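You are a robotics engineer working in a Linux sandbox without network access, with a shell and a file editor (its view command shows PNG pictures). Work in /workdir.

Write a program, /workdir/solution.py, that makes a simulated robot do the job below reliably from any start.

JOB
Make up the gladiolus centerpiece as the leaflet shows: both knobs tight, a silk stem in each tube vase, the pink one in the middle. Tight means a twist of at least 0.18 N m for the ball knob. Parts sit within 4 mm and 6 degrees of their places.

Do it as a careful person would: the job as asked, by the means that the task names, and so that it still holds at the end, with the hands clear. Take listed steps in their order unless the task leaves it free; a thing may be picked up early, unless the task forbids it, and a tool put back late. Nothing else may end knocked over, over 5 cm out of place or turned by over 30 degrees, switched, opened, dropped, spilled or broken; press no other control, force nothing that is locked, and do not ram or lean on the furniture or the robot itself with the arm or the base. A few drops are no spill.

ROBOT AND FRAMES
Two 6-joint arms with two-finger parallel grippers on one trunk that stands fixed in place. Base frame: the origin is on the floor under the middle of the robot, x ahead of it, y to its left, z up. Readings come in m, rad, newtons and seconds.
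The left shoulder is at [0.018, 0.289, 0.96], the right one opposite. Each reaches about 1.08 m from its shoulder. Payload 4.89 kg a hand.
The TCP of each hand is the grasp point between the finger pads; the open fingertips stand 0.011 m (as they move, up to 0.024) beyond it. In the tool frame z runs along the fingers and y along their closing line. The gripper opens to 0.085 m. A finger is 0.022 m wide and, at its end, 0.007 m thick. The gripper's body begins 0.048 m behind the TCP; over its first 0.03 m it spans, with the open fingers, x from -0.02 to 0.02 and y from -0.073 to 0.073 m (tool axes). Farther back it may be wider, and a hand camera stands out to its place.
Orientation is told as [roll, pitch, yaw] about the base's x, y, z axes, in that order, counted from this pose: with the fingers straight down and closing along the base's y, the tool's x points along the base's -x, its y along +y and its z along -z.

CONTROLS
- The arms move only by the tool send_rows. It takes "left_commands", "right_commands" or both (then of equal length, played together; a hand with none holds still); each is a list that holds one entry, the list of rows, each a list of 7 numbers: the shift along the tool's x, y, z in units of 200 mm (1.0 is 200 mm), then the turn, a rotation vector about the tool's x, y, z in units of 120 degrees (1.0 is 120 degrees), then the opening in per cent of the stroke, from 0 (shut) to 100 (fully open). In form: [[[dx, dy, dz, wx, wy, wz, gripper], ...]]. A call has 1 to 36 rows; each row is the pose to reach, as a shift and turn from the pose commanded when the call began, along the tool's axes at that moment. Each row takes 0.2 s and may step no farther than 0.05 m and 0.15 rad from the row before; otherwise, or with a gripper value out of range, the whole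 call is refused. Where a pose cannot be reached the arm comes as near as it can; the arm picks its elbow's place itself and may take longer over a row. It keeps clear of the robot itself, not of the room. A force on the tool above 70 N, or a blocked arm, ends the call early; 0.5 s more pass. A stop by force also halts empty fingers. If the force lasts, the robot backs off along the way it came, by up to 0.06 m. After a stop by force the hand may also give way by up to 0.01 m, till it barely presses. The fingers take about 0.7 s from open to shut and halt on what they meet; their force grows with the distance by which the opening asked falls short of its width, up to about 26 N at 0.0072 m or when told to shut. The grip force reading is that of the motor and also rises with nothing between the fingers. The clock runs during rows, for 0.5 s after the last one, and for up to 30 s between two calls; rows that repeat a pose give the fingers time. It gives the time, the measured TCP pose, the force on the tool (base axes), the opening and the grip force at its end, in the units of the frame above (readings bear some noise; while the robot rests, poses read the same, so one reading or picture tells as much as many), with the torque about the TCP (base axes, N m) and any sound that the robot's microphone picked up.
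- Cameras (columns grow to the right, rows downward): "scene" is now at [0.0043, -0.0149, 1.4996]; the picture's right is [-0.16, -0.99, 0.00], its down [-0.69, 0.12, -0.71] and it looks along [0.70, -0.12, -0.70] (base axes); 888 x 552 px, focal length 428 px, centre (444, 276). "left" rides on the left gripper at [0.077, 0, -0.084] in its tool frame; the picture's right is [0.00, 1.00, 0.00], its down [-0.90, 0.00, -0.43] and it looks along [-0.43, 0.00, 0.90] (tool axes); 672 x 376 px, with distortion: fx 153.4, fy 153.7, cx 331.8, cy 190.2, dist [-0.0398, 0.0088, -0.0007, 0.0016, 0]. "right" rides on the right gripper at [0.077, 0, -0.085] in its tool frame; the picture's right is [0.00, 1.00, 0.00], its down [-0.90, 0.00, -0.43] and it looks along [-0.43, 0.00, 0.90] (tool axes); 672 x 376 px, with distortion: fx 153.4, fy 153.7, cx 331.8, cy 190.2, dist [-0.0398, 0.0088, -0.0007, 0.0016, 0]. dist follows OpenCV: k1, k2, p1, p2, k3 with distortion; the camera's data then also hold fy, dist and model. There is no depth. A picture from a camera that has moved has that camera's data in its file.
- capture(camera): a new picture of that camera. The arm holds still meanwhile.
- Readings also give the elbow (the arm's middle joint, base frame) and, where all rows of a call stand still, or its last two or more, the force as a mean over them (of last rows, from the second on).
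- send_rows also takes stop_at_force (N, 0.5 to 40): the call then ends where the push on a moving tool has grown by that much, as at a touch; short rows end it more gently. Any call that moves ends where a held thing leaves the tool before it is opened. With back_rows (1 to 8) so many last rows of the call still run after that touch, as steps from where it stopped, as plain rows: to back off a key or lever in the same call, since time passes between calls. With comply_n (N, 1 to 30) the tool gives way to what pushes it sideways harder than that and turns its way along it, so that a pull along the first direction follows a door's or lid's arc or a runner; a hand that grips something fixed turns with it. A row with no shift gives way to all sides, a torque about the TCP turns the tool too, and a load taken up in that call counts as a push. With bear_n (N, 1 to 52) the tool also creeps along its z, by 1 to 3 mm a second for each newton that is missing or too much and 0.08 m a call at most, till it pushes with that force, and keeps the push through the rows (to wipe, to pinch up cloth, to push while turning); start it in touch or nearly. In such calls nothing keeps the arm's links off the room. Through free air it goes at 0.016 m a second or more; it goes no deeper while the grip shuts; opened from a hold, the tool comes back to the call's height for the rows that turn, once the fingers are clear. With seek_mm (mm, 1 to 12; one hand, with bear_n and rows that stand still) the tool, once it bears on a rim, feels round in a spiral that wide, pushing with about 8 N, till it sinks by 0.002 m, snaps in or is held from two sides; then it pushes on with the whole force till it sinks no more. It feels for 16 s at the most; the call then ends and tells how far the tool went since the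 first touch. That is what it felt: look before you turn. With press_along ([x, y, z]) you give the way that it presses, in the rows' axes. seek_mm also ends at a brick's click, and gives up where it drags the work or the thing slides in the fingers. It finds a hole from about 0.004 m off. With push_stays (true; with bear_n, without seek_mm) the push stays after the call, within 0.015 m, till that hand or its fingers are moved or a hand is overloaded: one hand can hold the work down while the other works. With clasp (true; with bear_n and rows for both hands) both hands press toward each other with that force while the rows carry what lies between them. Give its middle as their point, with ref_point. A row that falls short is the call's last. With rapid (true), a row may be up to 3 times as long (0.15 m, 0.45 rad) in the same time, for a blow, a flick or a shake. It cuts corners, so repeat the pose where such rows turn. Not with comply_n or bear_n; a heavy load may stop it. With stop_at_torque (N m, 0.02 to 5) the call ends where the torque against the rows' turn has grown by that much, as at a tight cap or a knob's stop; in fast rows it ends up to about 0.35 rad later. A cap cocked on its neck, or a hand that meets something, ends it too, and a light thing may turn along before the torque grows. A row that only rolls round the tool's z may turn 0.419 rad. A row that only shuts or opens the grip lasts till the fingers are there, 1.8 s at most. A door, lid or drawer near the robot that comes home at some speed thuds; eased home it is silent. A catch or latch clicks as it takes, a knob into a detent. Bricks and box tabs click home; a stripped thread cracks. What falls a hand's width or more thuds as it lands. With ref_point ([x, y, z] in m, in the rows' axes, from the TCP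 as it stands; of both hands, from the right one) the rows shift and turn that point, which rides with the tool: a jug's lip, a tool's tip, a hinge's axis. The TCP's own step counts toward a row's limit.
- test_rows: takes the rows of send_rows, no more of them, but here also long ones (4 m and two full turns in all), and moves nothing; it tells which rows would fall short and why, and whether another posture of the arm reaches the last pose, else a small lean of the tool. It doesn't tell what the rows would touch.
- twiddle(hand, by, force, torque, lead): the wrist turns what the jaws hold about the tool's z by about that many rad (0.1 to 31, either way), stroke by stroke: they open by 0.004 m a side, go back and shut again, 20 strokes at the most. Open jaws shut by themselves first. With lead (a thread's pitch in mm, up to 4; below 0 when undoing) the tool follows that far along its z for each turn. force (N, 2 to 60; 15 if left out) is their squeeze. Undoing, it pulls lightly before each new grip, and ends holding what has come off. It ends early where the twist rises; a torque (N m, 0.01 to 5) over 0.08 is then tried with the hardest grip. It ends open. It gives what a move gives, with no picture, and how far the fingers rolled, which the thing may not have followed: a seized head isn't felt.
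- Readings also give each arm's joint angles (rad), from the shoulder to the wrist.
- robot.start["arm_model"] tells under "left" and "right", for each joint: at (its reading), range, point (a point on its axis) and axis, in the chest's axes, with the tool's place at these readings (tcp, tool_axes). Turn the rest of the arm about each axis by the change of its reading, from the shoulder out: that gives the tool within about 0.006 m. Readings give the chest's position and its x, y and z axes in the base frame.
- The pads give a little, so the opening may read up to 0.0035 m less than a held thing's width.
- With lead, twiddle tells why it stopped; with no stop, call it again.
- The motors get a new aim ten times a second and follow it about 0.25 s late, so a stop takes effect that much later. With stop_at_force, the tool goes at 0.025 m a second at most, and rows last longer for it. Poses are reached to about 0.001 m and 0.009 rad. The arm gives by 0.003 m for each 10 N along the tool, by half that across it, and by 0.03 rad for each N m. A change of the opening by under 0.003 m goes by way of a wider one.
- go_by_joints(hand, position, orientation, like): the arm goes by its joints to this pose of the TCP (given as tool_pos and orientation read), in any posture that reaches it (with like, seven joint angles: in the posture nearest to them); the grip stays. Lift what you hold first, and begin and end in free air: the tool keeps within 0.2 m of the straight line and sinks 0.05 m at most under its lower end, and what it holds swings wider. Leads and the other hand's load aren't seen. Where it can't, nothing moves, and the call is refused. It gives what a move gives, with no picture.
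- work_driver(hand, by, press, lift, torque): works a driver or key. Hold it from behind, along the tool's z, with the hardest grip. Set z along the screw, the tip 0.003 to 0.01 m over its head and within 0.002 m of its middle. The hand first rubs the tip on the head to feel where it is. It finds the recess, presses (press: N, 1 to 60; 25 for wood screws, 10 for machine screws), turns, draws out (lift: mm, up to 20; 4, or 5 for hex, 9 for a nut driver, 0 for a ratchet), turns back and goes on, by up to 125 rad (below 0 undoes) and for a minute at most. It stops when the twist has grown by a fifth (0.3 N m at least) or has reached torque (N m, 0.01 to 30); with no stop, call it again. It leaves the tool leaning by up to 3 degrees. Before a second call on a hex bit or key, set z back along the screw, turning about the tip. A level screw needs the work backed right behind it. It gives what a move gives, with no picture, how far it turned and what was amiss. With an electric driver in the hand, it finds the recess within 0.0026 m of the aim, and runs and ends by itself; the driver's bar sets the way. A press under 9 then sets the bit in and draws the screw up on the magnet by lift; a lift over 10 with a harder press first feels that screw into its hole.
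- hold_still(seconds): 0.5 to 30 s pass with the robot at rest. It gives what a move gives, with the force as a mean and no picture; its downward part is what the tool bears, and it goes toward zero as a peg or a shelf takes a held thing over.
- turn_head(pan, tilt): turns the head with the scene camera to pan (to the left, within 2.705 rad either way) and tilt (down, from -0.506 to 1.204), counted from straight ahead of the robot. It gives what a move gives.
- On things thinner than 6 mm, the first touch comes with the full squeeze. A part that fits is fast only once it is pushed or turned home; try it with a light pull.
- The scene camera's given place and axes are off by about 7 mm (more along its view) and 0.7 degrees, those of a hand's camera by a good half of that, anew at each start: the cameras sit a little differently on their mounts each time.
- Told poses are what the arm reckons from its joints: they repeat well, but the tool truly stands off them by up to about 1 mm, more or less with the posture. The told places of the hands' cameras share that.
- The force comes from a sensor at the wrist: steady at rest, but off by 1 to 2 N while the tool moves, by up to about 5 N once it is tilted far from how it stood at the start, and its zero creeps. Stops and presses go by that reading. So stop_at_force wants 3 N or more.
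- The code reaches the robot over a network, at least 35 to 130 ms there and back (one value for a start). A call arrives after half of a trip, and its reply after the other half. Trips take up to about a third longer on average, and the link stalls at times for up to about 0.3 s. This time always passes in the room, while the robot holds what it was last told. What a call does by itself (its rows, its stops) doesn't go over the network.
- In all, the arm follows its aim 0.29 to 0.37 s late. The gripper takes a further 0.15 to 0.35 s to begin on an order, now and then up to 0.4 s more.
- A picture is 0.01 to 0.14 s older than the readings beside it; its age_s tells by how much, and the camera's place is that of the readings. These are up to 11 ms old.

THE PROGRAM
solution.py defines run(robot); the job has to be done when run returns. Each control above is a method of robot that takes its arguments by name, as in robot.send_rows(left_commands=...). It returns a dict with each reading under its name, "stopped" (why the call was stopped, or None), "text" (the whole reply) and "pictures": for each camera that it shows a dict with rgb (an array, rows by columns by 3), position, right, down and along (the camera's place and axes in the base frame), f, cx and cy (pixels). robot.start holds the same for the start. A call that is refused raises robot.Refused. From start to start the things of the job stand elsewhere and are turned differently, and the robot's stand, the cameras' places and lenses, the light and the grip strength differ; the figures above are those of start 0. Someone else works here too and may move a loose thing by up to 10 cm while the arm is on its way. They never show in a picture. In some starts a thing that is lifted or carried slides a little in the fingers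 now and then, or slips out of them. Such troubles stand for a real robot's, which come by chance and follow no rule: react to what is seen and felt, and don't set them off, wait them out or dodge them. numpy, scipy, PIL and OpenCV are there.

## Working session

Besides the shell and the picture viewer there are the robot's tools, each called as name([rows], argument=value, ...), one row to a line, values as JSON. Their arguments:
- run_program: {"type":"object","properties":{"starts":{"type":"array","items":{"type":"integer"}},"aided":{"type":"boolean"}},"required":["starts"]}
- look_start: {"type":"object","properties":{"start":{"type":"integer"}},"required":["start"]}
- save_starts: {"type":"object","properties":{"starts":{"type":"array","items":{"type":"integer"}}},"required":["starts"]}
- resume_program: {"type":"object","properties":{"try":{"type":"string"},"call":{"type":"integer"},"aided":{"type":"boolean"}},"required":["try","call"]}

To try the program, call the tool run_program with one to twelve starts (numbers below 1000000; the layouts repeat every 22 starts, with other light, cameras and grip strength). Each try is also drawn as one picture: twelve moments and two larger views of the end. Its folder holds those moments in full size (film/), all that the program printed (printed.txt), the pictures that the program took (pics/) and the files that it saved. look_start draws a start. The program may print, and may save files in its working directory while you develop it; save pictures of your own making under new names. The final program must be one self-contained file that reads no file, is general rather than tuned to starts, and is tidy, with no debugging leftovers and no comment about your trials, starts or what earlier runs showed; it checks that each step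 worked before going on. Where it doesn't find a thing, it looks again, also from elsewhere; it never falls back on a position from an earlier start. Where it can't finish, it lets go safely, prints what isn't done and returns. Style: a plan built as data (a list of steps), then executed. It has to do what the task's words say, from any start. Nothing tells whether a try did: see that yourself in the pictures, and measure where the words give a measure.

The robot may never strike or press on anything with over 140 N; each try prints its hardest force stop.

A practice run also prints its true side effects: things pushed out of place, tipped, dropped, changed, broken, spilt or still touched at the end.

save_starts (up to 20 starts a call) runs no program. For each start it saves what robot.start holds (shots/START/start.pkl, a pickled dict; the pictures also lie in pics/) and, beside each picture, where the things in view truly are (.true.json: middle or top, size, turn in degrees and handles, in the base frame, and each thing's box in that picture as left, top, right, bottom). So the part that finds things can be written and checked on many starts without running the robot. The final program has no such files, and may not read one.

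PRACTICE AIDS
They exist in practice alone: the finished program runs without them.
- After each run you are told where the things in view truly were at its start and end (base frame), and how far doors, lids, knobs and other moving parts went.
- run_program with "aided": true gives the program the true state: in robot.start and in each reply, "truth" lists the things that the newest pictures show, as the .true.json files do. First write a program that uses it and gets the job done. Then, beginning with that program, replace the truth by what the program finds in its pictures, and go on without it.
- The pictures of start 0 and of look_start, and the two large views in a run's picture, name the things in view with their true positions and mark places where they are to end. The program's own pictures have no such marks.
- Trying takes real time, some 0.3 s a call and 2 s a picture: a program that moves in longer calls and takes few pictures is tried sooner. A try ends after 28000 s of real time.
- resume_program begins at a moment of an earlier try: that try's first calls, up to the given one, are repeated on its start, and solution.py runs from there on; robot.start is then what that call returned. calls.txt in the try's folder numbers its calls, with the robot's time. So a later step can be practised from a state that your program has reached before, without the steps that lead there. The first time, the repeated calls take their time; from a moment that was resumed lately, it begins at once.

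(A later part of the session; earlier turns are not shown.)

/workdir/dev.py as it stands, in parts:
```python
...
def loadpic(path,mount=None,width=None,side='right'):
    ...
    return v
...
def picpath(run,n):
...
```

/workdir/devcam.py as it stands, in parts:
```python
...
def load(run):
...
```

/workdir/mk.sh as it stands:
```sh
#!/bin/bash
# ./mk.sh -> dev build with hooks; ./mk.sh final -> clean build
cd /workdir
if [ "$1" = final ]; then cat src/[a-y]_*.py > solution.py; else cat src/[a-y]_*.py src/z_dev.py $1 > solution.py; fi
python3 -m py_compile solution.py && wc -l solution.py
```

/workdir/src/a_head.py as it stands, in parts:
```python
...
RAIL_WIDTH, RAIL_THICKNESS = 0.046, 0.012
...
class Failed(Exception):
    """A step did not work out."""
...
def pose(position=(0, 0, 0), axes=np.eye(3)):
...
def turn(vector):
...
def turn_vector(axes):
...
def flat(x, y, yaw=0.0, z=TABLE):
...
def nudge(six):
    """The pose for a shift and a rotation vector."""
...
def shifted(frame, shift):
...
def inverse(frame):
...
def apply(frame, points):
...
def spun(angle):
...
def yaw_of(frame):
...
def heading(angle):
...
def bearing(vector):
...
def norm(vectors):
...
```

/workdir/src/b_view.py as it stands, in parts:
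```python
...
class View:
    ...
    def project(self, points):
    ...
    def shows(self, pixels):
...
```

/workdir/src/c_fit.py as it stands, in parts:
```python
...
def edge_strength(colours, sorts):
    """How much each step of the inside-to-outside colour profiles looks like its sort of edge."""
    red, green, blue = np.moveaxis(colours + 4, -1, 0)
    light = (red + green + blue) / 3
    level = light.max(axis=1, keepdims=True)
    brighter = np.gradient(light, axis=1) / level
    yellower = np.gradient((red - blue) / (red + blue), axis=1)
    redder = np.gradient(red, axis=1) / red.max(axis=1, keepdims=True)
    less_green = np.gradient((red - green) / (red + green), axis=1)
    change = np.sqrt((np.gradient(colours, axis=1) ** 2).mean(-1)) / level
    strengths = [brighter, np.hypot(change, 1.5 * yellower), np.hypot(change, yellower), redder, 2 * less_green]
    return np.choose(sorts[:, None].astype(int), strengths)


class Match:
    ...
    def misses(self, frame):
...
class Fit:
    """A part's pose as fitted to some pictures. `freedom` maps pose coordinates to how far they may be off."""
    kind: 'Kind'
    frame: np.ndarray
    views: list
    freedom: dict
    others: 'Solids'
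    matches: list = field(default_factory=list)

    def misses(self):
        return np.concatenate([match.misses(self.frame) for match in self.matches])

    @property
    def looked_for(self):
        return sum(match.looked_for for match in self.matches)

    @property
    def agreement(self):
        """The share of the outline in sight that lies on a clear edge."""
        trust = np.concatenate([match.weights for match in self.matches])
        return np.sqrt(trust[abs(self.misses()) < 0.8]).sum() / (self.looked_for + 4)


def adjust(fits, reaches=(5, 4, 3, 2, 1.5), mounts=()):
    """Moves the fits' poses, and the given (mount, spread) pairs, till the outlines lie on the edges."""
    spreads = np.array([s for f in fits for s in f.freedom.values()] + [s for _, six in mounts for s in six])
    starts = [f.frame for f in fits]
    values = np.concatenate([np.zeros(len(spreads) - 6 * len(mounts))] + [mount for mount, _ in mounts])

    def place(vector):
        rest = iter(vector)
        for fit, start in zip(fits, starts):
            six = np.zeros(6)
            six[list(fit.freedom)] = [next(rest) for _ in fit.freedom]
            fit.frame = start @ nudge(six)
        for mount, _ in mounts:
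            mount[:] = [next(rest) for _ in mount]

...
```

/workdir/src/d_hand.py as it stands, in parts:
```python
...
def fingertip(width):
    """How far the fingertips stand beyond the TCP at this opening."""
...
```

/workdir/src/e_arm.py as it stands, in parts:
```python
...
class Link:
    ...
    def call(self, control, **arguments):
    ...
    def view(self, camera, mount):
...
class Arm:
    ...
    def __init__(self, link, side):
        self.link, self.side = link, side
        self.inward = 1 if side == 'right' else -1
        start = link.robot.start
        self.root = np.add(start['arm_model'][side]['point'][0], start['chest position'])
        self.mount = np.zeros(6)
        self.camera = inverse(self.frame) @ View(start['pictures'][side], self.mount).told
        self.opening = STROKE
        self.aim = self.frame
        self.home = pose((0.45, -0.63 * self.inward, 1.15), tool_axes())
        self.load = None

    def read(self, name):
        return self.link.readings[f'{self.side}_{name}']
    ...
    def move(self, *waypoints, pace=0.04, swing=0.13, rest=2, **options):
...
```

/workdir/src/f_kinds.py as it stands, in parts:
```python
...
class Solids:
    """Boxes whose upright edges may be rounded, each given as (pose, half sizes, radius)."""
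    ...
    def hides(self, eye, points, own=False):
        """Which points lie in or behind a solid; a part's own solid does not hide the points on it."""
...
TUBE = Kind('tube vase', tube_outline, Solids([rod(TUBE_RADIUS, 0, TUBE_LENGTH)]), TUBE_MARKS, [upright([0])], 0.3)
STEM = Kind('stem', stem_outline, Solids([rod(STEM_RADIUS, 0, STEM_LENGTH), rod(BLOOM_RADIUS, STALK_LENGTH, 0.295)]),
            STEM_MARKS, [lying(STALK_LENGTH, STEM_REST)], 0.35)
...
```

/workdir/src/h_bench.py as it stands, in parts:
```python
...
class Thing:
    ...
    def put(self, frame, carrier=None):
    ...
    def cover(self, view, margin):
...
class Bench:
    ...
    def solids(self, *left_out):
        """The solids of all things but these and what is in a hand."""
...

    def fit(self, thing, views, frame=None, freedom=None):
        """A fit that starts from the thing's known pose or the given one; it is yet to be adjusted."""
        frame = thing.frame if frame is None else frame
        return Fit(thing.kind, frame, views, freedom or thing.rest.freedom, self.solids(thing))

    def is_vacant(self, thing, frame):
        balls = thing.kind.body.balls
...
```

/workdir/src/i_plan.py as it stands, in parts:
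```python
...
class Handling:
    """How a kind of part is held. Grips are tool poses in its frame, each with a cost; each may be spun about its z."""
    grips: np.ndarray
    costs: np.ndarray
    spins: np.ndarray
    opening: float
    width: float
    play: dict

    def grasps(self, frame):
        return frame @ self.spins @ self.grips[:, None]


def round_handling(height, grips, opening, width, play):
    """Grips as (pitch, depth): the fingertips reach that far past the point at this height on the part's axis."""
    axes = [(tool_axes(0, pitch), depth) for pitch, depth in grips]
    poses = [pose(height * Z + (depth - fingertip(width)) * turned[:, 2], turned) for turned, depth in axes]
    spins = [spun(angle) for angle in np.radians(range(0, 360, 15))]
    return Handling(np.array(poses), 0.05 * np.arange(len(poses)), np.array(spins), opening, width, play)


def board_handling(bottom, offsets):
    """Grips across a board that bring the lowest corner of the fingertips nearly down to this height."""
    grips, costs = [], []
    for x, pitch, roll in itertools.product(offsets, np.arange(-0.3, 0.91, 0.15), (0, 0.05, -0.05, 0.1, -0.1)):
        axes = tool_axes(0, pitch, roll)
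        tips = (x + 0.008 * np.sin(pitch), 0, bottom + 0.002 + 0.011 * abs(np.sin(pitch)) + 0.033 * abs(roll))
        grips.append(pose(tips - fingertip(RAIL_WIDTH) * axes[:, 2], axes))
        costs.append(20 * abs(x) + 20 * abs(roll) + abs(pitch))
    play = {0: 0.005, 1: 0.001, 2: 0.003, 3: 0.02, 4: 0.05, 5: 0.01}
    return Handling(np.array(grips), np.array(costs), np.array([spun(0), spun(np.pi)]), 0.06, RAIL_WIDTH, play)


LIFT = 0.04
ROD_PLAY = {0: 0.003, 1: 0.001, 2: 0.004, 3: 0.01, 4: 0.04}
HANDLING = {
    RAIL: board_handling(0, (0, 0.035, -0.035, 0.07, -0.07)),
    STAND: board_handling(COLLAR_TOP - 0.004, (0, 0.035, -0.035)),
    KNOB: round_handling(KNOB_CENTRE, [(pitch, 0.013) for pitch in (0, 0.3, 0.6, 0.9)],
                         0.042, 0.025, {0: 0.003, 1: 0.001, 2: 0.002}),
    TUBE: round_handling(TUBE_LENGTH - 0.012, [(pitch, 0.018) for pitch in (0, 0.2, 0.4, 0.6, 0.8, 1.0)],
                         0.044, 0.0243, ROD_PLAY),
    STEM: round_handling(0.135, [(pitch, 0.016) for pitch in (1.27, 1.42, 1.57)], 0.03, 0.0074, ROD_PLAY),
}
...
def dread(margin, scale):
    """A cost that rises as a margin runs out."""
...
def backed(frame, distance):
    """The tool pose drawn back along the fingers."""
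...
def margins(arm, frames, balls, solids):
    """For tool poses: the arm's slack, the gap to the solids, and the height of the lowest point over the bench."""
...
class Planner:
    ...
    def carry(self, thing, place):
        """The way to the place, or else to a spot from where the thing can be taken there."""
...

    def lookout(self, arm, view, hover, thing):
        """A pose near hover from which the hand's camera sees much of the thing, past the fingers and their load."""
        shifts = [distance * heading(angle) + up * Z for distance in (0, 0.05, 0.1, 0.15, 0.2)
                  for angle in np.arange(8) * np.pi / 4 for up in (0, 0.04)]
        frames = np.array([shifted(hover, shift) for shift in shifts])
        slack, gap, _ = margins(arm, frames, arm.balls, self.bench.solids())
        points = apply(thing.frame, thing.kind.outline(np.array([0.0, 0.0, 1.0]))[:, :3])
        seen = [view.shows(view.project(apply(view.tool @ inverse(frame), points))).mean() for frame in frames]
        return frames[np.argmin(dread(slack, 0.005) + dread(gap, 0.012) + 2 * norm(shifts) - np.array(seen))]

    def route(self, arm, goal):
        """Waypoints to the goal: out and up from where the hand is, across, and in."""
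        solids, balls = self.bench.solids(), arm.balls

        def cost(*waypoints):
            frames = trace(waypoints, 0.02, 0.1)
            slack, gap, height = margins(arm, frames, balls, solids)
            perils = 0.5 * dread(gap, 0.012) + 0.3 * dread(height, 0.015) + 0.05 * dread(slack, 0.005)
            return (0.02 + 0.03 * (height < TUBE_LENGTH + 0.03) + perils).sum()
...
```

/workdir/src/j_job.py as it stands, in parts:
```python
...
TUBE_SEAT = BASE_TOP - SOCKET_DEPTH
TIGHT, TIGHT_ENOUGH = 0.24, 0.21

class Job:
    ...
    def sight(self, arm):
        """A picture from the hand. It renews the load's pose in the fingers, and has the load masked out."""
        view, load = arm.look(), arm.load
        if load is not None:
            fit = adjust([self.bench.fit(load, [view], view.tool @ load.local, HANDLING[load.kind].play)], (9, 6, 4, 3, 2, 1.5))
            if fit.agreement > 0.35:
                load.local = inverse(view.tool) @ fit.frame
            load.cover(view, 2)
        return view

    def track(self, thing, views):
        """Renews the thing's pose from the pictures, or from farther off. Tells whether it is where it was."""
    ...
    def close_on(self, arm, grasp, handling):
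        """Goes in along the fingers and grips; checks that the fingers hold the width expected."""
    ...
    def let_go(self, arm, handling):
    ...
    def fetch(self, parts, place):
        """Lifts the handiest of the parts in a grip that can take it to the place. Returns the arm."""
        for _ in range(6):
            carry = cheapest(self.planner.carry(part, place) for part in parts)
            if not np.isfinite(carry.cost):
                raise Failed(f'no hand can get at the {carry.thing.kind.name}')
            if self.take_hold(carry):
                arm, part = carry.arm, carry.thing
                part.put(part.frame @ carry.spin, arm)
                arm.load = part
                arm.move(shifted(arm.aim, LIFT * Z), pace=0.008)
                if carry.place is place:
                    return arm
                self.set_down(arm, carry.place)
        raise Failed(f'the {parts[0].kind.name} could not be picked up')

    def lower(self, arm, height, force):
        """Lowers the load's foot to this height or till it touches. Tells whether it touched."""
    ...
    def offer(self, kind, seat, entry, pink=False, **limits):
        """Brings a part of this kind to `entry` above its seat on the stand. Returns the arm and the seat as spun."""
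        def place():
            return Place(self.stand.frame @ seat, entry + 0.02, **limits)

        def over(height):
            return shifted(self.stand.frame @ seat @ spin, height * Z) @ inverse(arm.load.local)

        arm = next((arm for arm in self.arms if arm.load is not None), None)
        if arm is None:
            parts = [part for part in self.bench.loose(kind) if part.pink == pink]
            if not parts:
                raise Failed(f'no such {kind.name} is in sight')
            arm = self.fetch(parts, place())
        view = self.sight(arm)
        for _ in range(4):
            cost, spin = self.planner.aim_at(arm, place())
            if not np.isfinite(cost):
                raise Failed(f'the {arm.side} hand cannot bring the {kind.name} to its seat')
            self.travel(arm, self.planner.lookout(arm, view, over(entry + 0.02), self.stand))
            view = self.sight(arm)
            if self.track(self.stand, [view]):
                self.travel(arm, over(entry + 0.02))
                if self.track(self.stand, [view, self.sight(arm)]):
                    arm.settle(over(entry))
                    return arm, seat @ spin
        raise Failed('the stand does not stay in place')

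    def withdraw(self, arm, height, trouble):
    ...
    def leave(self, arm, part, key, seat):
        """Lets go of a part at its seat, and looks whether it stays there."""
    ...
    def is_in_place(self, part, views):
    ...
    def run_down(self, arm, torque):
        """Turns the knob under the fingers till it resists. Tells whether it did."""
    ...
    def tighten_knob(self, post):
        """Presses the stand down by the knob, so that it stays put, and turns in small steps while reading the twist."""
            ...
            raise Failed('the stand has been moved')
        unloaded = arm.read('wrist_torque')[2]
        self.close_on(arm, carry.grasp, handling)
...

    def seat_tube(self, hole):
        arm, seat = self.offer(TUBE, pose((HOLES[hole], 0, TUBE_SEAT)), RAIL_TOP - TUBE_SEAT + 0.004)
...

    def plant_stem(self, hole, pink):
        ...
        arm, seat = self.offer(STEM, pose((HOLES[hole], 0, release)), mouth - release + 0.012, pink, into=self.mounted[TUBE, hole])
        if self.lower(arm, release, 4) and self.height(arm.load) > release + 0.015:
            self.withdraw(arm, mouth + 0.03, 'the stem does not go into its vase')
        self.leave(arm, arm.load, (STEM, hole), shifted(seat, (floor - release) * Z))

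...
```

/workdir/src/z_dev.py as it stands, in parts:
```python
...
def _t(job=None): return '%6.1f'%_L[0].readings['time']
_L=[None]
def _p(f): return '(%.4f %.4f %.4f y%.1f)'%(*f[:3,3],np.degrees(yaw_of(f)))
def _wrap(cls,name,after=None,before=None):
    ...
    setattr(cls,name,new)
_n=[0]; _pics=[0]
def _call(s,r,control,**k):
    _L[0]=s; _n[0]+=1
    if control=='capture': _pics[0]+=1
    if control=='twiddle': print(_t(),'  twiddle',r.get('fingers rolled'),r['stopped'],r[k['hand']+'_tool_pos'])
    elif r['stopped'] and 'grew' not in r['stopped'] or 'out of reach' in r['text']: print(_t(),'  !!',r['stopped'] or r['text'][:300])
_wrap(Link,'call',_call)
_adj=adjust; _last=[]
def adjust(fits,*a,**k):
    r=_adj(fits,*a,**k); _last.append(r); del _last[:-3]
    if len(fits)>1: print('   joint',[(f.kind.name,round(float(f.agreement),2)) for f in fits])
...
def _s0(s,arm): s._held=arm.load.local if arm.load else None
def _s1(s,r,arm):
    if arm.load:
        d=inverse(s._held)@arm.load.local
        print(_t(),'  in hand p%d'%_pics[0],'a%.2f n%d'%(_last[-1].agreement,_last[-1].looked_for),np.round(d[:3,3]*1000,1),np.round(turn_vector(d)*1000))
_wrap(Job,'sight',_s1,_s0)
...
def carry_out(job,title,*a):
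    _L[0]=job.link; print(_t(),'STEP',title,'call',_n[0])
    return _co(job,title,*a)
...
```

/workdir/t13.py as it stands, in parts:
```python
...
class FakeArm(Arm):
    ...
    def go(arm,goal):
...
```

View /workdir/v/a.png

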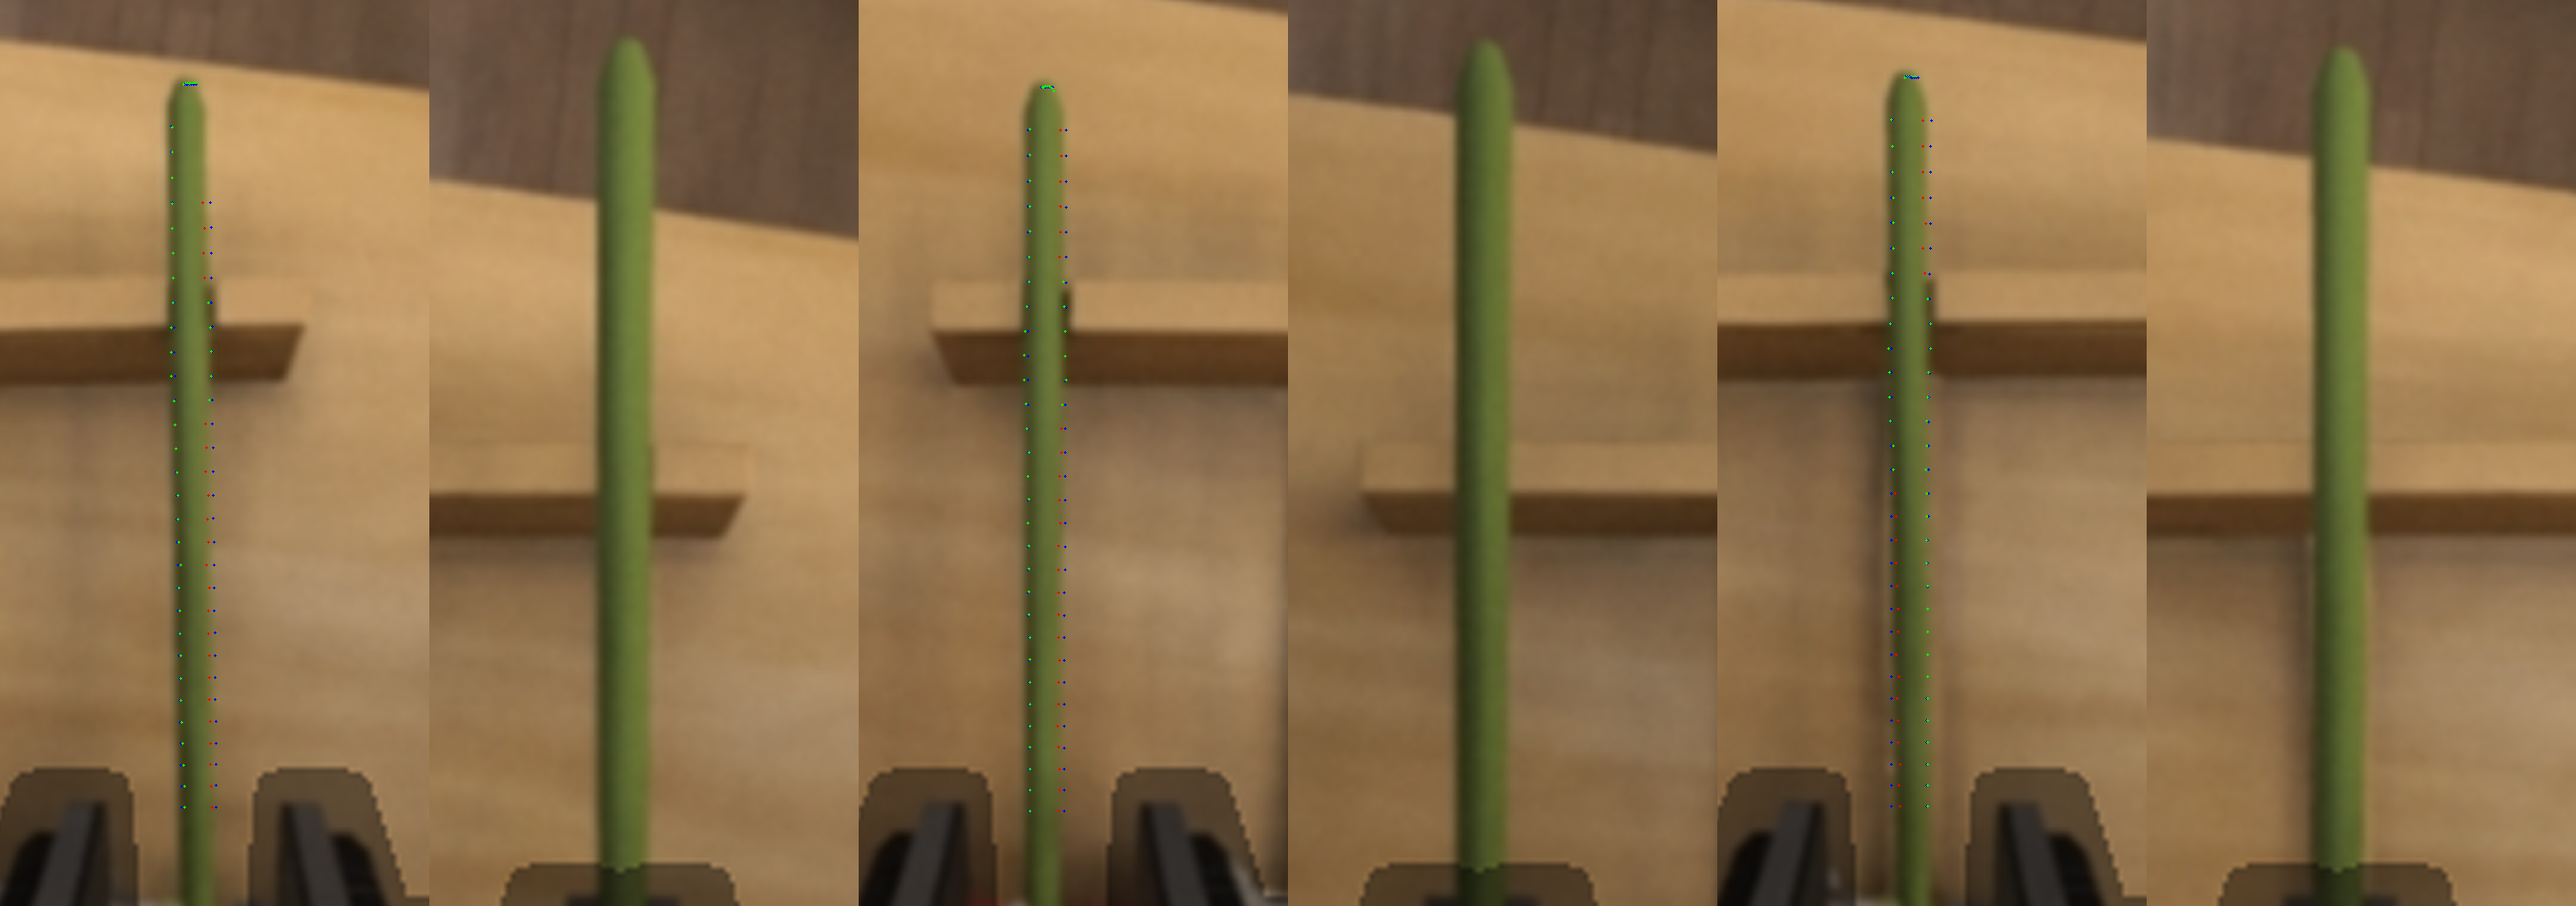

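```bash
cd /workdir && cat > t21.py <<'E'
exec(open('dev.py').read())
M=np.array([1.9,-0.7,-0.1,-4.3,-1.3,-1.3])/1000
tr={54:(0.809,-0.459),60:(0.828,-0.608),66:(0.819,-0.533)}
def variant(k):
    def es(colours,sorts):
        red, green, blue = np.moveaxis(colours + 4, -1, 0)
        light = (red + green + blue) / 3
        level = light.max(axis=1, keepdims=True)
        change = np.sqrt((np.gradient(colours, axis=1) ** 2).mean(-1)) / level
        lg=np.gradient((red - green) / (red + green), axis=1)
        lin=np.gradient(red-green,axis=1)/level
        return [2*lg,2*lin,change,np.sqrt(np.maximum(2*lin,0)*change),np.hypot(change,2*lin)*(lin>0),lin+change/2][k]
    return es
grip=HANDLING[STEM].grips[0]
for k in range(6):
    edge_strength=variant(k); print('variant',k)
    for n,(x,y) in tr.items():
        V=[loadpic(picpath('027',n+i),M,0.03) for i in (0,1)]
        f0=flat(x,y,np.radians(7))@pose(.037*Z,turn(Y*np.pi/2))@pose(-.179*Z)
        f=adjust([Fit(STEM,f0.copy(),V,STEM.rests[0].freedom,Solids([]))],(7,5,4,3,2,1.5))
        s='%d lying a%.2f bias %.2f %.2f |'%(n,f.agreement,*[np.median(m.misses(f.frame)[:-8]) for m in f.matches])
        for i in (2,3,4):
            v=loadpic(picpath('027',n+i),M,0.007)
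            g=adjust([Fit(STEM,v.tool@inverse(grip),[v],HANDLING[STEM].play,Solids([]))],(9,6,4,3,2,1.5))
            d=grip@inverse(v.tool)@g.frame
            s+=' a%.2f %s %3.0f'%(g.agreement,np.round(d[:3,3]*1000,1),turn_vector(d)[1]*1000)
        print(s)
E
python3 t21.py
```

```text
variant 0
54 lying a0.64 bias 0.54 0.45 | a0.60 [-0.3  1.  -2.1]   7 a0.42 [ 0.1  0.8 -1.1]   6 a0.38 [-0.   0.2 -0.9]   5
60 lying a0.69 bias 0.47 0.43 | a0.59 [-0.1  0.3 -2.1]  11 a0.43 [ 0.   0.6 -0.5]   4 a0.45 [-0.4  0.8 -1.5]   4
66 lying a0.65 bias 0.42 0.35 | a0.61 [ 0.1  0.4 -1.3]   8 a0.39 [ 0.3  0.5 -0.2]   6 a0.03 [-0.   0.1 -0. ]  -0
variant 1
54 lying a0.97 bias 0.20 0.17 | a0.93 [-0.3  0.7 -1.9]   6 a0.77 [-0.6  0.6 -1.2]  -3 a0.70 [-0.2  0.4 -1.5]   5
60 lying a0.96 bias 0.09 0.08 | a0.93 [-0.1  0.6 -1.9]   7 a0.80 [-0.5  0.5 -1.1]  -3 a0.79 [-0.9  0.5 -2. ]   1
66 lying a0.96 bias 0.14 0.12 | a0.91 [ 0.4  0.5 -1.3]   9 a0.86 [-0.1  0.6 -0.8]   1 a0.00 [ 0.  0. -0.]  -0
variant 2
54 lying a0.92 bias -0.12 -0.00 | a0.92 [-1.1  0.7 -1.4]  -6 a0.78 [ 0.3  0.4 -2.1]   9 a0.78 [ 0.2  0.5 -2. ]   8
60 lying a0.90 bias -0.08 -0.06 | a0.90 [-0.8  0.6 -1.3]  -3 a0.69 [ 0.5  0.3 -2. ]  11 a0.76 [-0.3  0.3 -2.7]   7
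66 lying a0.91 bias -0.02 0.10 | a0.83 [-0.1  0.4 -1.1]   5 a0.78 [ 0.4  0.4 -1.4]   6 a0.06 [ 0.  -0.2 -0. ]   0
variant 3
54 lying a0.94 bias -0.06 0.04 | a0.93 [-0.8  0.7 -1.5]  -3 a0.90 [ 0.5  0.5 -2.2]  13 a0.86 [ 0.1  0.6 -1.9]  10
60 lying a0.93 bias -0.03 -0.01 | a0.91 [-0.6  0.6 -1.5]   0 a0.91 [ 0.7  0.4 -2.1]  19 a0.93 [-0.   0.5 -2.8]  14
66 lying a0.93 bias 0.03 0.10 | a0.88 [ 0.1  0.5 -1.2]   7 a0.89 [ 0.3  0.5 -1.3]   5 a0.04 [ 0.  -0.2 -0. ]   0
variant 4
54 lying a0.96 bias -0.04 0.02 | a0.93 [-0.8  0.7 -1.5]  -2 a0.81 [ 0.4  0.4 -2.2]   9 a0.90 [ 0.3  0.5 -2.1]  10
60 lying a0.96 bias -0.04 0.02 | a0.91 [-0.5  0.6 -1.6]   1 a0.74 [ 0.6  0.4 -2.1]  13 a0.79 [-0.2  0.3 -2.8]   8
66 lying a0.94 bias 0.03 0.07 | a0.89 [ 0.2  0.5 -1.2]   8 a0.88 [ 0.2  0.5 -1.2]   3 a0.06 [ 0.  -0.2 -0. ]   1
variant 5
54 lying a0.95 bias -0.05 0.03 | a0.93 [-0.8  0.7 -1.5]  -2 a0.90 [ 0.5  0.4 -2.2]  12 a0.88 [ 0.3  0.5 -2.1]  11
60 lying a0.95 bias -0.03 0.02 | a0.91 [-0.6  0.6 -1.5]   0 a0.88 [ 0.8  0.4 -2.2]  18 a0.86 [-0.1  0.4 -2.8]  11
66 lying a0.94 bias 0.03 0.09 | a0.88 [ 0.2  0.4 -1.2]   7 a0.87 [ 0.3  0.5 -1.3]   5 a0.06 [ 0.  -0.2 -0. ]   0
```

```bash
cd /workdir && python3 - <<'E'
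import re
def sub(f,a,b,n=1):
    s=open(f).read(); assert s.count(a)>=1,(f,a); assert n==0 or s.count(a)==n,(f,a,s.count(a)); open(f,'w').write(s.replace(a,b))
f='src/c_fit.py'
sub(f,"""    less_green = np.gradient((red - green) / (red + green), axis=1)
""","""    less_green = np.maximum(np.gradient(red - green, axis=1), 0) / level
""")
sub(f,"redder, 2 * less_green]","redder, np.sqrt(2 * less_green * change)]")
sub(f,'''    """A part's pose as fitted to some pictures. `freedom` maps pose coordinates to how far they may be off."""''',
'''    """A part's pose as fitted to some pictures.

    `freedom` maps the coordinates of the part's frame, or of the `pivot` pose, to how far they may be off.
    """''')
sub(f,"""    others: 'Solids'
    matches""","""    others: 'Solids'
    pivot: np.ndarray = None
    matches""")
sub(f,"""    starts = [f.frame for f in fits]
""","""    pivots = [f.frame if f.pivot is None else f.pivot for f in fits]
    starts = [inverse(pivot) @ f.frame for f, pivot in zip(fits, pivots)]
""")
sub(f,"for fit, start in zip(fits, starts):","for fit, pivot, start in zip(fits, pivots, starts):")
sub(f,"fit.frame = start @ nudge(six)","fit.frame = pivot @ nudge(six) @ start")
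f='src/h_bench.py'
sub(f,"def fit(self, thing, views, frame=None, freedom=None):","def fit(self, thing, views, frame=None, freedom=None, pivot=None):")
sub(f,"self.solids(thing))\n\n    def is_vacant","self.solids(thing), pivot)\n\n    def is_vacant")
f='src/i_plan.py'
sub(f,"    play: dict\n","")
sub(f,"def round_handling(height, grips, opening, width, play):","def round_handling(height, grips, opening, width):")
sub(f,"opening, width, play)","opening, width)")
sub(f,"    play = {0: 0.005, 1: 0.001, 2: 0.003, 3: 0.02, 4: 0.05, 5: 0.01}\n","")
sub(f,"0.06, RAIL_WIDTH, play)","0.06, RAIL_WIDTH)")
sub(f,"ROD_PLAY = {0: 0.003, 1: 0.001, 2: 0.004, 3: 0.01, 4: 0.04}\n","GRIP_PLAY = {0: 0.003, 1: 0.0007, 2: 0.003, 3: 0.008, 4: 0.03, 5: 0.008}\n")
sub(f,""")],
                         0.042, 0.025, {0: 0.003, 1: 0.001, 2: 0.002}),""",")], 0.042, 0.025),")
sub(f,""")],
                         0.044, 0.0243, ROD_PLAY),""",")], 0.044, 0.0243),")
sub(f,"0.03, 0.0074, ROD_PLAY)","0.03, 0.0074)")
s=open(f).read(); a=s.index("    def lookout("); b=s.index("    def route(")
s=s[:a]+'''    def lookout(self, arm, view, hover, thing):
        """A pose near hover from which the hand's camera looks down on much of the thing, past the fingers and their load."""
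        shifts = [distance * heading(angle) + up * Z for distance in (0, 0.05, 0.1, 0.15, 0.2)
                  for angle in np.arange(8) * np.pi / 4 for up in (-0.12, -0.06, 0, 0.04)]
        slant = np.arccos(-hover[2, 2])
        tilts = [hover @ pose(axes=turn(Y * angle)) for angle in -np.arange(0, slant + 0.01, 0.4)]
        frames = np.array([shifted(tilted, shift) for tilted in tilts for shift in shifts])
        slack, gap, height = margins(arm, frames, arm.balls, self.bench.solids())
        costs = dread(slack, 0.005) + dread(gap, 0.012) + dread(height, 0.02) + 1.5 * norm((frames - hover)[:, :3, 3])
        points, others = apply(thing.frame, thing.kind.outline(Z)[::4, :3]), self.bench.solids(thing)
        for number in np.flatnonzero(costs < 1):
            as_now = view.tool @ inverse(frames[number])
            eye = apply(inverse(as_now), view.eye)
            shown = view.shows(view.project(apply(as_now, points))) & ~others.hides(eye, points)
            costs[number] -= 1.5 * np.mean(shown * np.minimum(1, 0.22 * (eye - points)[:, 2] / norm(eye - points) ** 2))
        return frames[costs.argmin()]

'''+s[b:]
open(f,'w').write(s)

f='src/e_arm.py'
sub(f,"        self.load = None\n\n    def read","        self.load = self.as_gripped = None\n\n    def read")
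f='src/j_job.py'
sub(f,"""            fit = adjust([self.bench.fit(load, [view], view.tool @ load.local, HANDLING[load.kind].play)], (9, 6, 4, 3, 2, 1.5))
            if fit.agreement > 0.35:
                load.local = inverse(view.tool) @ fit.frame
""","""            pads = backed(view.tool, 0.012 - fingertip(arm.width))
            fits = [adjust([self.bench.fit(load, [view], view.tool @ local, GRIP_PLAY, pads)], (9, 6, 4, 3, 2, 1.5))
                    for local in (arm.as_gripped, load.local)]
            fit = fits[int(fits[1].agreement > fits[0].agreement + 0.1)]
            if fit.agreement > 0.35:
                load.local = inverse(view.tool) @ fit.frame
""")
sub(f,"                arm.load = part\n","                arm.load, arm.as_gripped = part, part.local\n")
sub(f,"""                if self.track(self.stand, [view, self.sight(arm)]):
""","""                views = [view, self.sight(arm)]
                if kind is STEM or self.track(self.stand, views):
""")
s=open(f).read(); a=s.index("        unloaded = arm.read('wrist_torque')"); b=s.index("    def seat_tube(")
s=s[:a]+'''        unloaded = np.mean([self.twist(arm) for _ in range(4)])
        self.close_on(arm, carry.grasp, handling)
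        arm.move(backed(arm.aim, -0.005), pace=0.001)
        twists = [0.0] * 3
        while len(twists) < 25 and np.mean(twists[-3:]) < TIGHT:
            arm.move(arm.aim @ spun(0.04))
            twists.append(arm.read('wrist_torque')[2] - unloaded)
        arm.move(arm.frame)
        tight = np.mean(twists[-3:]) >= TIGHT or self.run_down(arm, TIGHT)
        self.let_go(arm, handling)
        if not tight:
            raise Failed('the knob does not get tight')

    def twist(self, arm):
        return self.link.call('hold_still', seconds=0.5)[f'{arm.side}_wrist_torque'][2]

'''+s[b:]
a=s.index("        if self.lower(arm, release, 4) and"); b=s.index("        self.leave(arm, arm.load, (STEM, hole)")
s=s[:a]+'''        over, ahead = arm.aim, bearing(arm.aim[:3, 2])
        for offset in [np.zeros(3), *(0.006 * heading(ahead + np.pi * np.array([0, 1, 0.5, -0.5])))]:
            arm.move(shifted(over, offset))
            if not self.lower(arm, release, 4) or self.height(arm.load) < release + 0.015:
                break
            arm.move(shifted(over, offset), pace=0.008)
        else:
            self.withdraw(arm, mouth + 0.03, 'the stem does not go into its vase')
        if not self.is_in_place(self.mounted[TUBE, hole], [self.sight(arm)]):
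            self.withdraw(arm, mouth + 0.03, 'the vase is no longer where the stem went')
'''+s[b:]
s=s.replace("TIGHT, TIGHT_ENOUGH = 0.24, 0.21","TIGHT = 0.225")
open(f,'w').write(s)

f='src/z_dev.py'
sub(f,"    if control=='capture': _pics[0]+=1\n","""    if control=='capture':
        _pics[0]+=1; j=_J[0]
        _S.append(dict(cam=k['camera'],pic={a:b for a,b in r['pictures'][k['camera']].items() if a!='rgb'},read={a:b for a,b in s.readings.items() if a not in('pictures','arm_model','text','truth')},
            mounts=[m.copy() for m in (j.arms[0].mount,j.arms[1].mount,j.head_mount)],things=[(t.kind.name,t.frame,getattr(t.carrier,'side',None) or (t.carrier and 'stand'),t.pink,t.kind.rests.index(t.rest) if t.rest in t.kind.rests else 0) for t in j.bench.things]))
        pickle.dump(dict(S=_S,bare=j.bench.bare.astype(np.float16) if j.bench.bare is not None else None),open('states.pkl','wb'))
    if r.get('sounds') or r.get('sound'): print(_t(),'  SOUND',r.get('sounds'),r.get('sound'))
""")
sub(f,"_n=[0]; _pics=[0]","_n=[0]; _pics=[0]; _S=[]; _J=[None]")
sub(f,"_L[0]=job.link; print(_t(),'STEP',title,'call',_n[0])","_L[0]=job.link; _J[0]=job; print(_t(),'STEP',title,'call',_n[0],'cpu %.0f'%_time.process_time())")
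sub(f,"and 'grew' not in r['stopped']","and 'as much as was asked' not in r['stopped']")
sub(f,"def _p(f): return '(%.4f %.4f %.4f y%.1f)'%(*f[:3,3],np.degrees(yaw_of(f)))","def _p(f): return '(%.4f %.4f %.4f y%.1f)'%(*f[:3,3],np.degrees(yaw_of(f) if f[2,2]>.7 else bearing(f[:3,2])))")
sub(f,"d=inverse(s._held)@arm.load.local","d=inverse(arm.as_gripped)@arm.load.local")
s=open(f).read()
s=s.replace("def _s1(s,r,arm):\n    if arm.load:","def _s1(s,r,arm):\n    if arm.load and len(_last)>1:").replace("'a%.2f n%d'%(_last[-1].agreement,_last[-1].looked_for),np.round(d[:3,3]","'a%.2f/%.2f n%d'%(_last[-2].agreement,_last[-1].agreement,_last[-1].looked_for),np.round(d[:3,3]")
s+='''
import builtins as _bi
_log=open('log.txt','w')
_pr=_bi.print
def print(*a,**k):
    _pr(*a,**k,file=_log,flush=True)
    t=' '.join(map(str,a))
    if not t.startswith(' ') and not t[:1].isdigit() and not t.startswith('-'): _pr(*a,**k)
'''
open(f,'w').write(s)
E
grep -n "sound" -i runs/0*/printed.txt | head -3; python3 - <<'E'
import pickle
d=pickle.load(open('/workdir/shots/0/start.pkl','rb')); print(d.keys())
E
cat t13.py | head -60
```

```text
dict_keys(['stopped', 'text', 'time', 'left_tool_pos', 'left_orientation', 'left_force', 'left_wrist_torque', 'left_grip_width', 'left_grip_force', 'left_joint angles', 'left_elbow', 'right_tool_pos', 'right_orientation', 'right_force', 'right_wrist_torque', 'right_grip_width', 'right_grip_force', 'right_joint angles', 'right_elbow', 'chest position', 'chest axes', 'head pan, tilt', 'pictures', 'arm_model'])
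exec(open('t11.py').read().split("if __name__")[0])
KINDS={k.name:k for k in NAME}
class FakeArm(Arm):
    def __init__(s,side):
        s.side=side; s.inward=1 if side=='right' else -1; s.root=np.array([.06,-.42*s.inward,.96]); s.opening=.05; s.load=None
        s.aim=pose((.45,-.63*s.inward,1.15),tool_axes())
    frame=property(lambda s:s.aim); width=property(lambda s:.025)
def desc(c):
    g=c.grip; return '%s c%.1f p%.2f%s'%(c.arm.side[0],c.cost,np.arctan2(g[0,2],-g[2,2]),' x%.3f r%.2f'%(g[0,3],g[2,1]) if c.thing.kind is RAIL else '')
def dry(s,verbose=False):
    bare,th,st=pickle.load(open(f'v/bench{s}.pkl','rb')); B=Bench(); B.bare=bare
    B.things=[Thing(KINDS[n],f,KINDS[n].rests[0]) for n,f in th]
    arms=FakeArm('right'),FakeArm('left'); P=Planner(arms,B); out=[]
    def go(arm,goal):
        w=P.route(arm,goal); fr=trace([arm.aim]+w,.02,.1); sl,gap,h=margins(arm,fr,arm.balls,B.solids())
        if gap.min()<.01: out.append('(gap %.3f)'%gap.min())
        arm.aim=goal
    def bring(t,place):
        for k in range(3):
            c=P.carry(t,place); a=c.arm
            if not np.isfinite(c.cost): raise Failed('no way '+t.kind.name)
            out.append(desc(c)+('' if c.place is place else ' via(%.2f,%.2f)'%tuple(c.place.frame[:2,3])))
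            G=t.frame@c.spin@c.grip; a.opening=HANDLING[t.kind].opening
            go(a,within_reach(a,backed(G,.1))); a.aim=G; t.put(t.frame@c.spin,a); a.load=t; a.aim=shifted(G,.04*Z)
            _,spin=P.aim_at(a,c.place); end=c.place.frame@spin@inverse(t.local)
            go(a,shifted(end,c.place.rise*Z)); t.put(c.place.frame); a.load=None; a.aim=backed(end,.06)
            if c.place is place: return
    base=B.loose(BASE)[0]; rail=B.loose(RAIL)[0]
    try:
        bring(rail,Place(base.frame@pose(COLLAR_TOP*Z),.05)); B.things.remove(rail); base.kind=STAND
        c=P.slide(base)
        if c: out.append('slide '+desc(c)+str(np.round([*(c.place.frame-base.frame)[:2,3],wrap(yaw_of(c.place.frame)-yaw_of(base.frame))],2))); base.put(c.place.frame)
        far=1 if base.frame[:3,0]@(base.frame[:3,3]-arms[0].root)>0 else -1
        out.append('K')
        for t,x in zip(B.loose(KNOB),POSTS): bring(t,Place(base.frame@pose((x,0,RAIL_TOP)),.04,1)); t.put(t.frame,base)
        out.append('T')
        for t,x in zip(B.loose(TUBE),HOLES[::-far]): bring(t,Place(base.frame@pose((x,0,.012)),.135)); t.put(t.frame,base)
        out.append('S')
        for t,x,u in zip(B.loose(STEM),HOLES[::-far],[u for u in B.things if u.kind is TUBE]): bring(t,Place(base.frame@pose((x,0,.037)),.14,None,u)); t.put(t.frame,base)
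    except Failed as e: out.append('FAILED '+str(e))
    return out
if __name__=='__main__':
    for s in map(int,sys.argv[1:]):
        t0=time.time(); o=dry(s); print(s,' | '.join(o),round(time.time()-t0))
```

```bash
cd /workdir && python3 - <<'E'
s=open('t13.py').read()
s=s.replace("""            go(a,shifted(end,c.place.rise*Z));""","""            if c.place is place:
                v=loadpic(picpath('027',56),None,HANDLING[t.kind].width); old=t.local; t.put(v.tool@old); t.cover(v,2); t.local,t.carrier=old,a
                hv=shifted(end,c.place.rise*Z); lo=P.lookout(a,v,hv,base); go(a,lo); out.append('look%s t%.1f'%(np.round((lo-hv)[:3,3],2),norm(turn_vector(inverse(lo)@hv))))
            go(a,shifted(end,c.place.rise*Z));""")
open('t13.py','w').write(s)
E
./mk.sh && python3 t13.py 0 1 7
```

```text
1634 solution.py
0 r c0.4 p0.00 x0.000 r0.00 | look[ 0.    0.1  -0.06] t0.0 | slide r c0.0 p0.00[-0.03  0.   -0.16] | K | r c1.3 p0.00 | look[0.2  0.   0.04] t0.0 | r c4.5 p0.00 | look[-0.05  0.    0.04] t0.0 | T | r c1.4 p0.20 | look[-0.07 -0.07 -0.06] t0.0 | r c1.2 p0.00 | look[ 0.07  0.07 -0.06] t0.0 | r c1.6 p0.40 | look[0.07 0.07 0.  ] t0.0 | S | r c2.2 p1.27 | look[-0.07 -0.07 -0.06] t0.0 | r c2.3 p1.27 | look[ 0.   -0.1  -0.06] t0.0 | r c0.6 p1.27 | look[-0.07 -0.07 -0.06] t0.0 3
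1 r c0.2 p0.00 x0.000 r0.00 | look[ 0.07 -0.07 -0.06] t0.0 | K | r c1.4 p0.00 | look[0.14 0.14 0.04] t0.0 | r c4.8 p0.60 via(0.71,-0.00) | r c1.4 p0.00 | look[-0.04 -0.04  0.04] t0.0 | T | r c1.9 p0.60 | look[-0.1  0.   0. ] t0.0 | l c2.1 p0.60 | look[ 0.04 -0.04  0.  ] t0.0 | r c1.4 p0.20 | look[ 0.    0.1  -0.06] t0.0 | S | r c2.1 p1.27 | look[-0.07  0.07 -0.06] t0.0 | r c2.2 p1.27 | look[-0.1   0.   -0.06] t0.0 | r c0.7 p1.27 | look[-0.07 -0.07  0.  ] t0.0 3
7 r c0.2 p0.15 x-0.002 r0.00 | look[0.  0.1 0. ] t0.0 | slide r c0.0 p0.00[-0.04 -0.02 -0.16] | K | r c1.3 p0.00 | look[0.2  0.   0.04] t0.0 | r c1.7 p0.00 | look[-0.05  0.    0.04] t0.0 | T | r c1.6 p0.40 | look[-0.07  0.07  0.  ] t0.0 | l c1.9 p0.60 | look[-0.07 -0.07  0.  ] t0.0 | l c1.7 p0.40 | look[-0.04 -0.04  0.  ] t0.4 | S | r c2.1 p1.27 | look[ 0.   -0.1  -0.06] t0.0 | r c2.2 p1.27 | look[-0.04 -0.04  0.  ] t0.0 | r c0.6 p1.27 | look[-0.05  0.    0.04] t0.0 3
```

```bash
cd /workdir && sed -i 's/for angle in -np.arange(0, slant + 0.01, 0.4)/for angle in np.arange(0, slant + 0.01, 0.4)/' src/i_plan.py && ./mk.sh && python3 t13.py 0 1 7 | sed 's/.*| S |/S/'
```

```text
1634 solution.py
S r c2.2 p1.27 | look[0. 0. 0.] t1.2 | r c2.3 p1.27 | look[-0.07  0.07 -0.06] t1.2 | r c0.6 p1.27 | look[ 0.   -0.1   0.04] t0.8 3
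S r c2.1 p1.27 | look[0. 0. 0.] t1.2 | r c2.2 p1.27 | look[ 0.  -0.1  0. ] t0.8 | r c0.7 p1.27 | look[ 0.07 -0.07  0.  ] t0.8 3
S r c2.1 p1.27 | look[0. 0. 0.] t1.2 | r c2.2 p1.27 | look[-0.07  0.07 -0.06] t1.2 | r c0.6 p1.27 | look[ 0.  -0.1  0. ] t0.8 3
```

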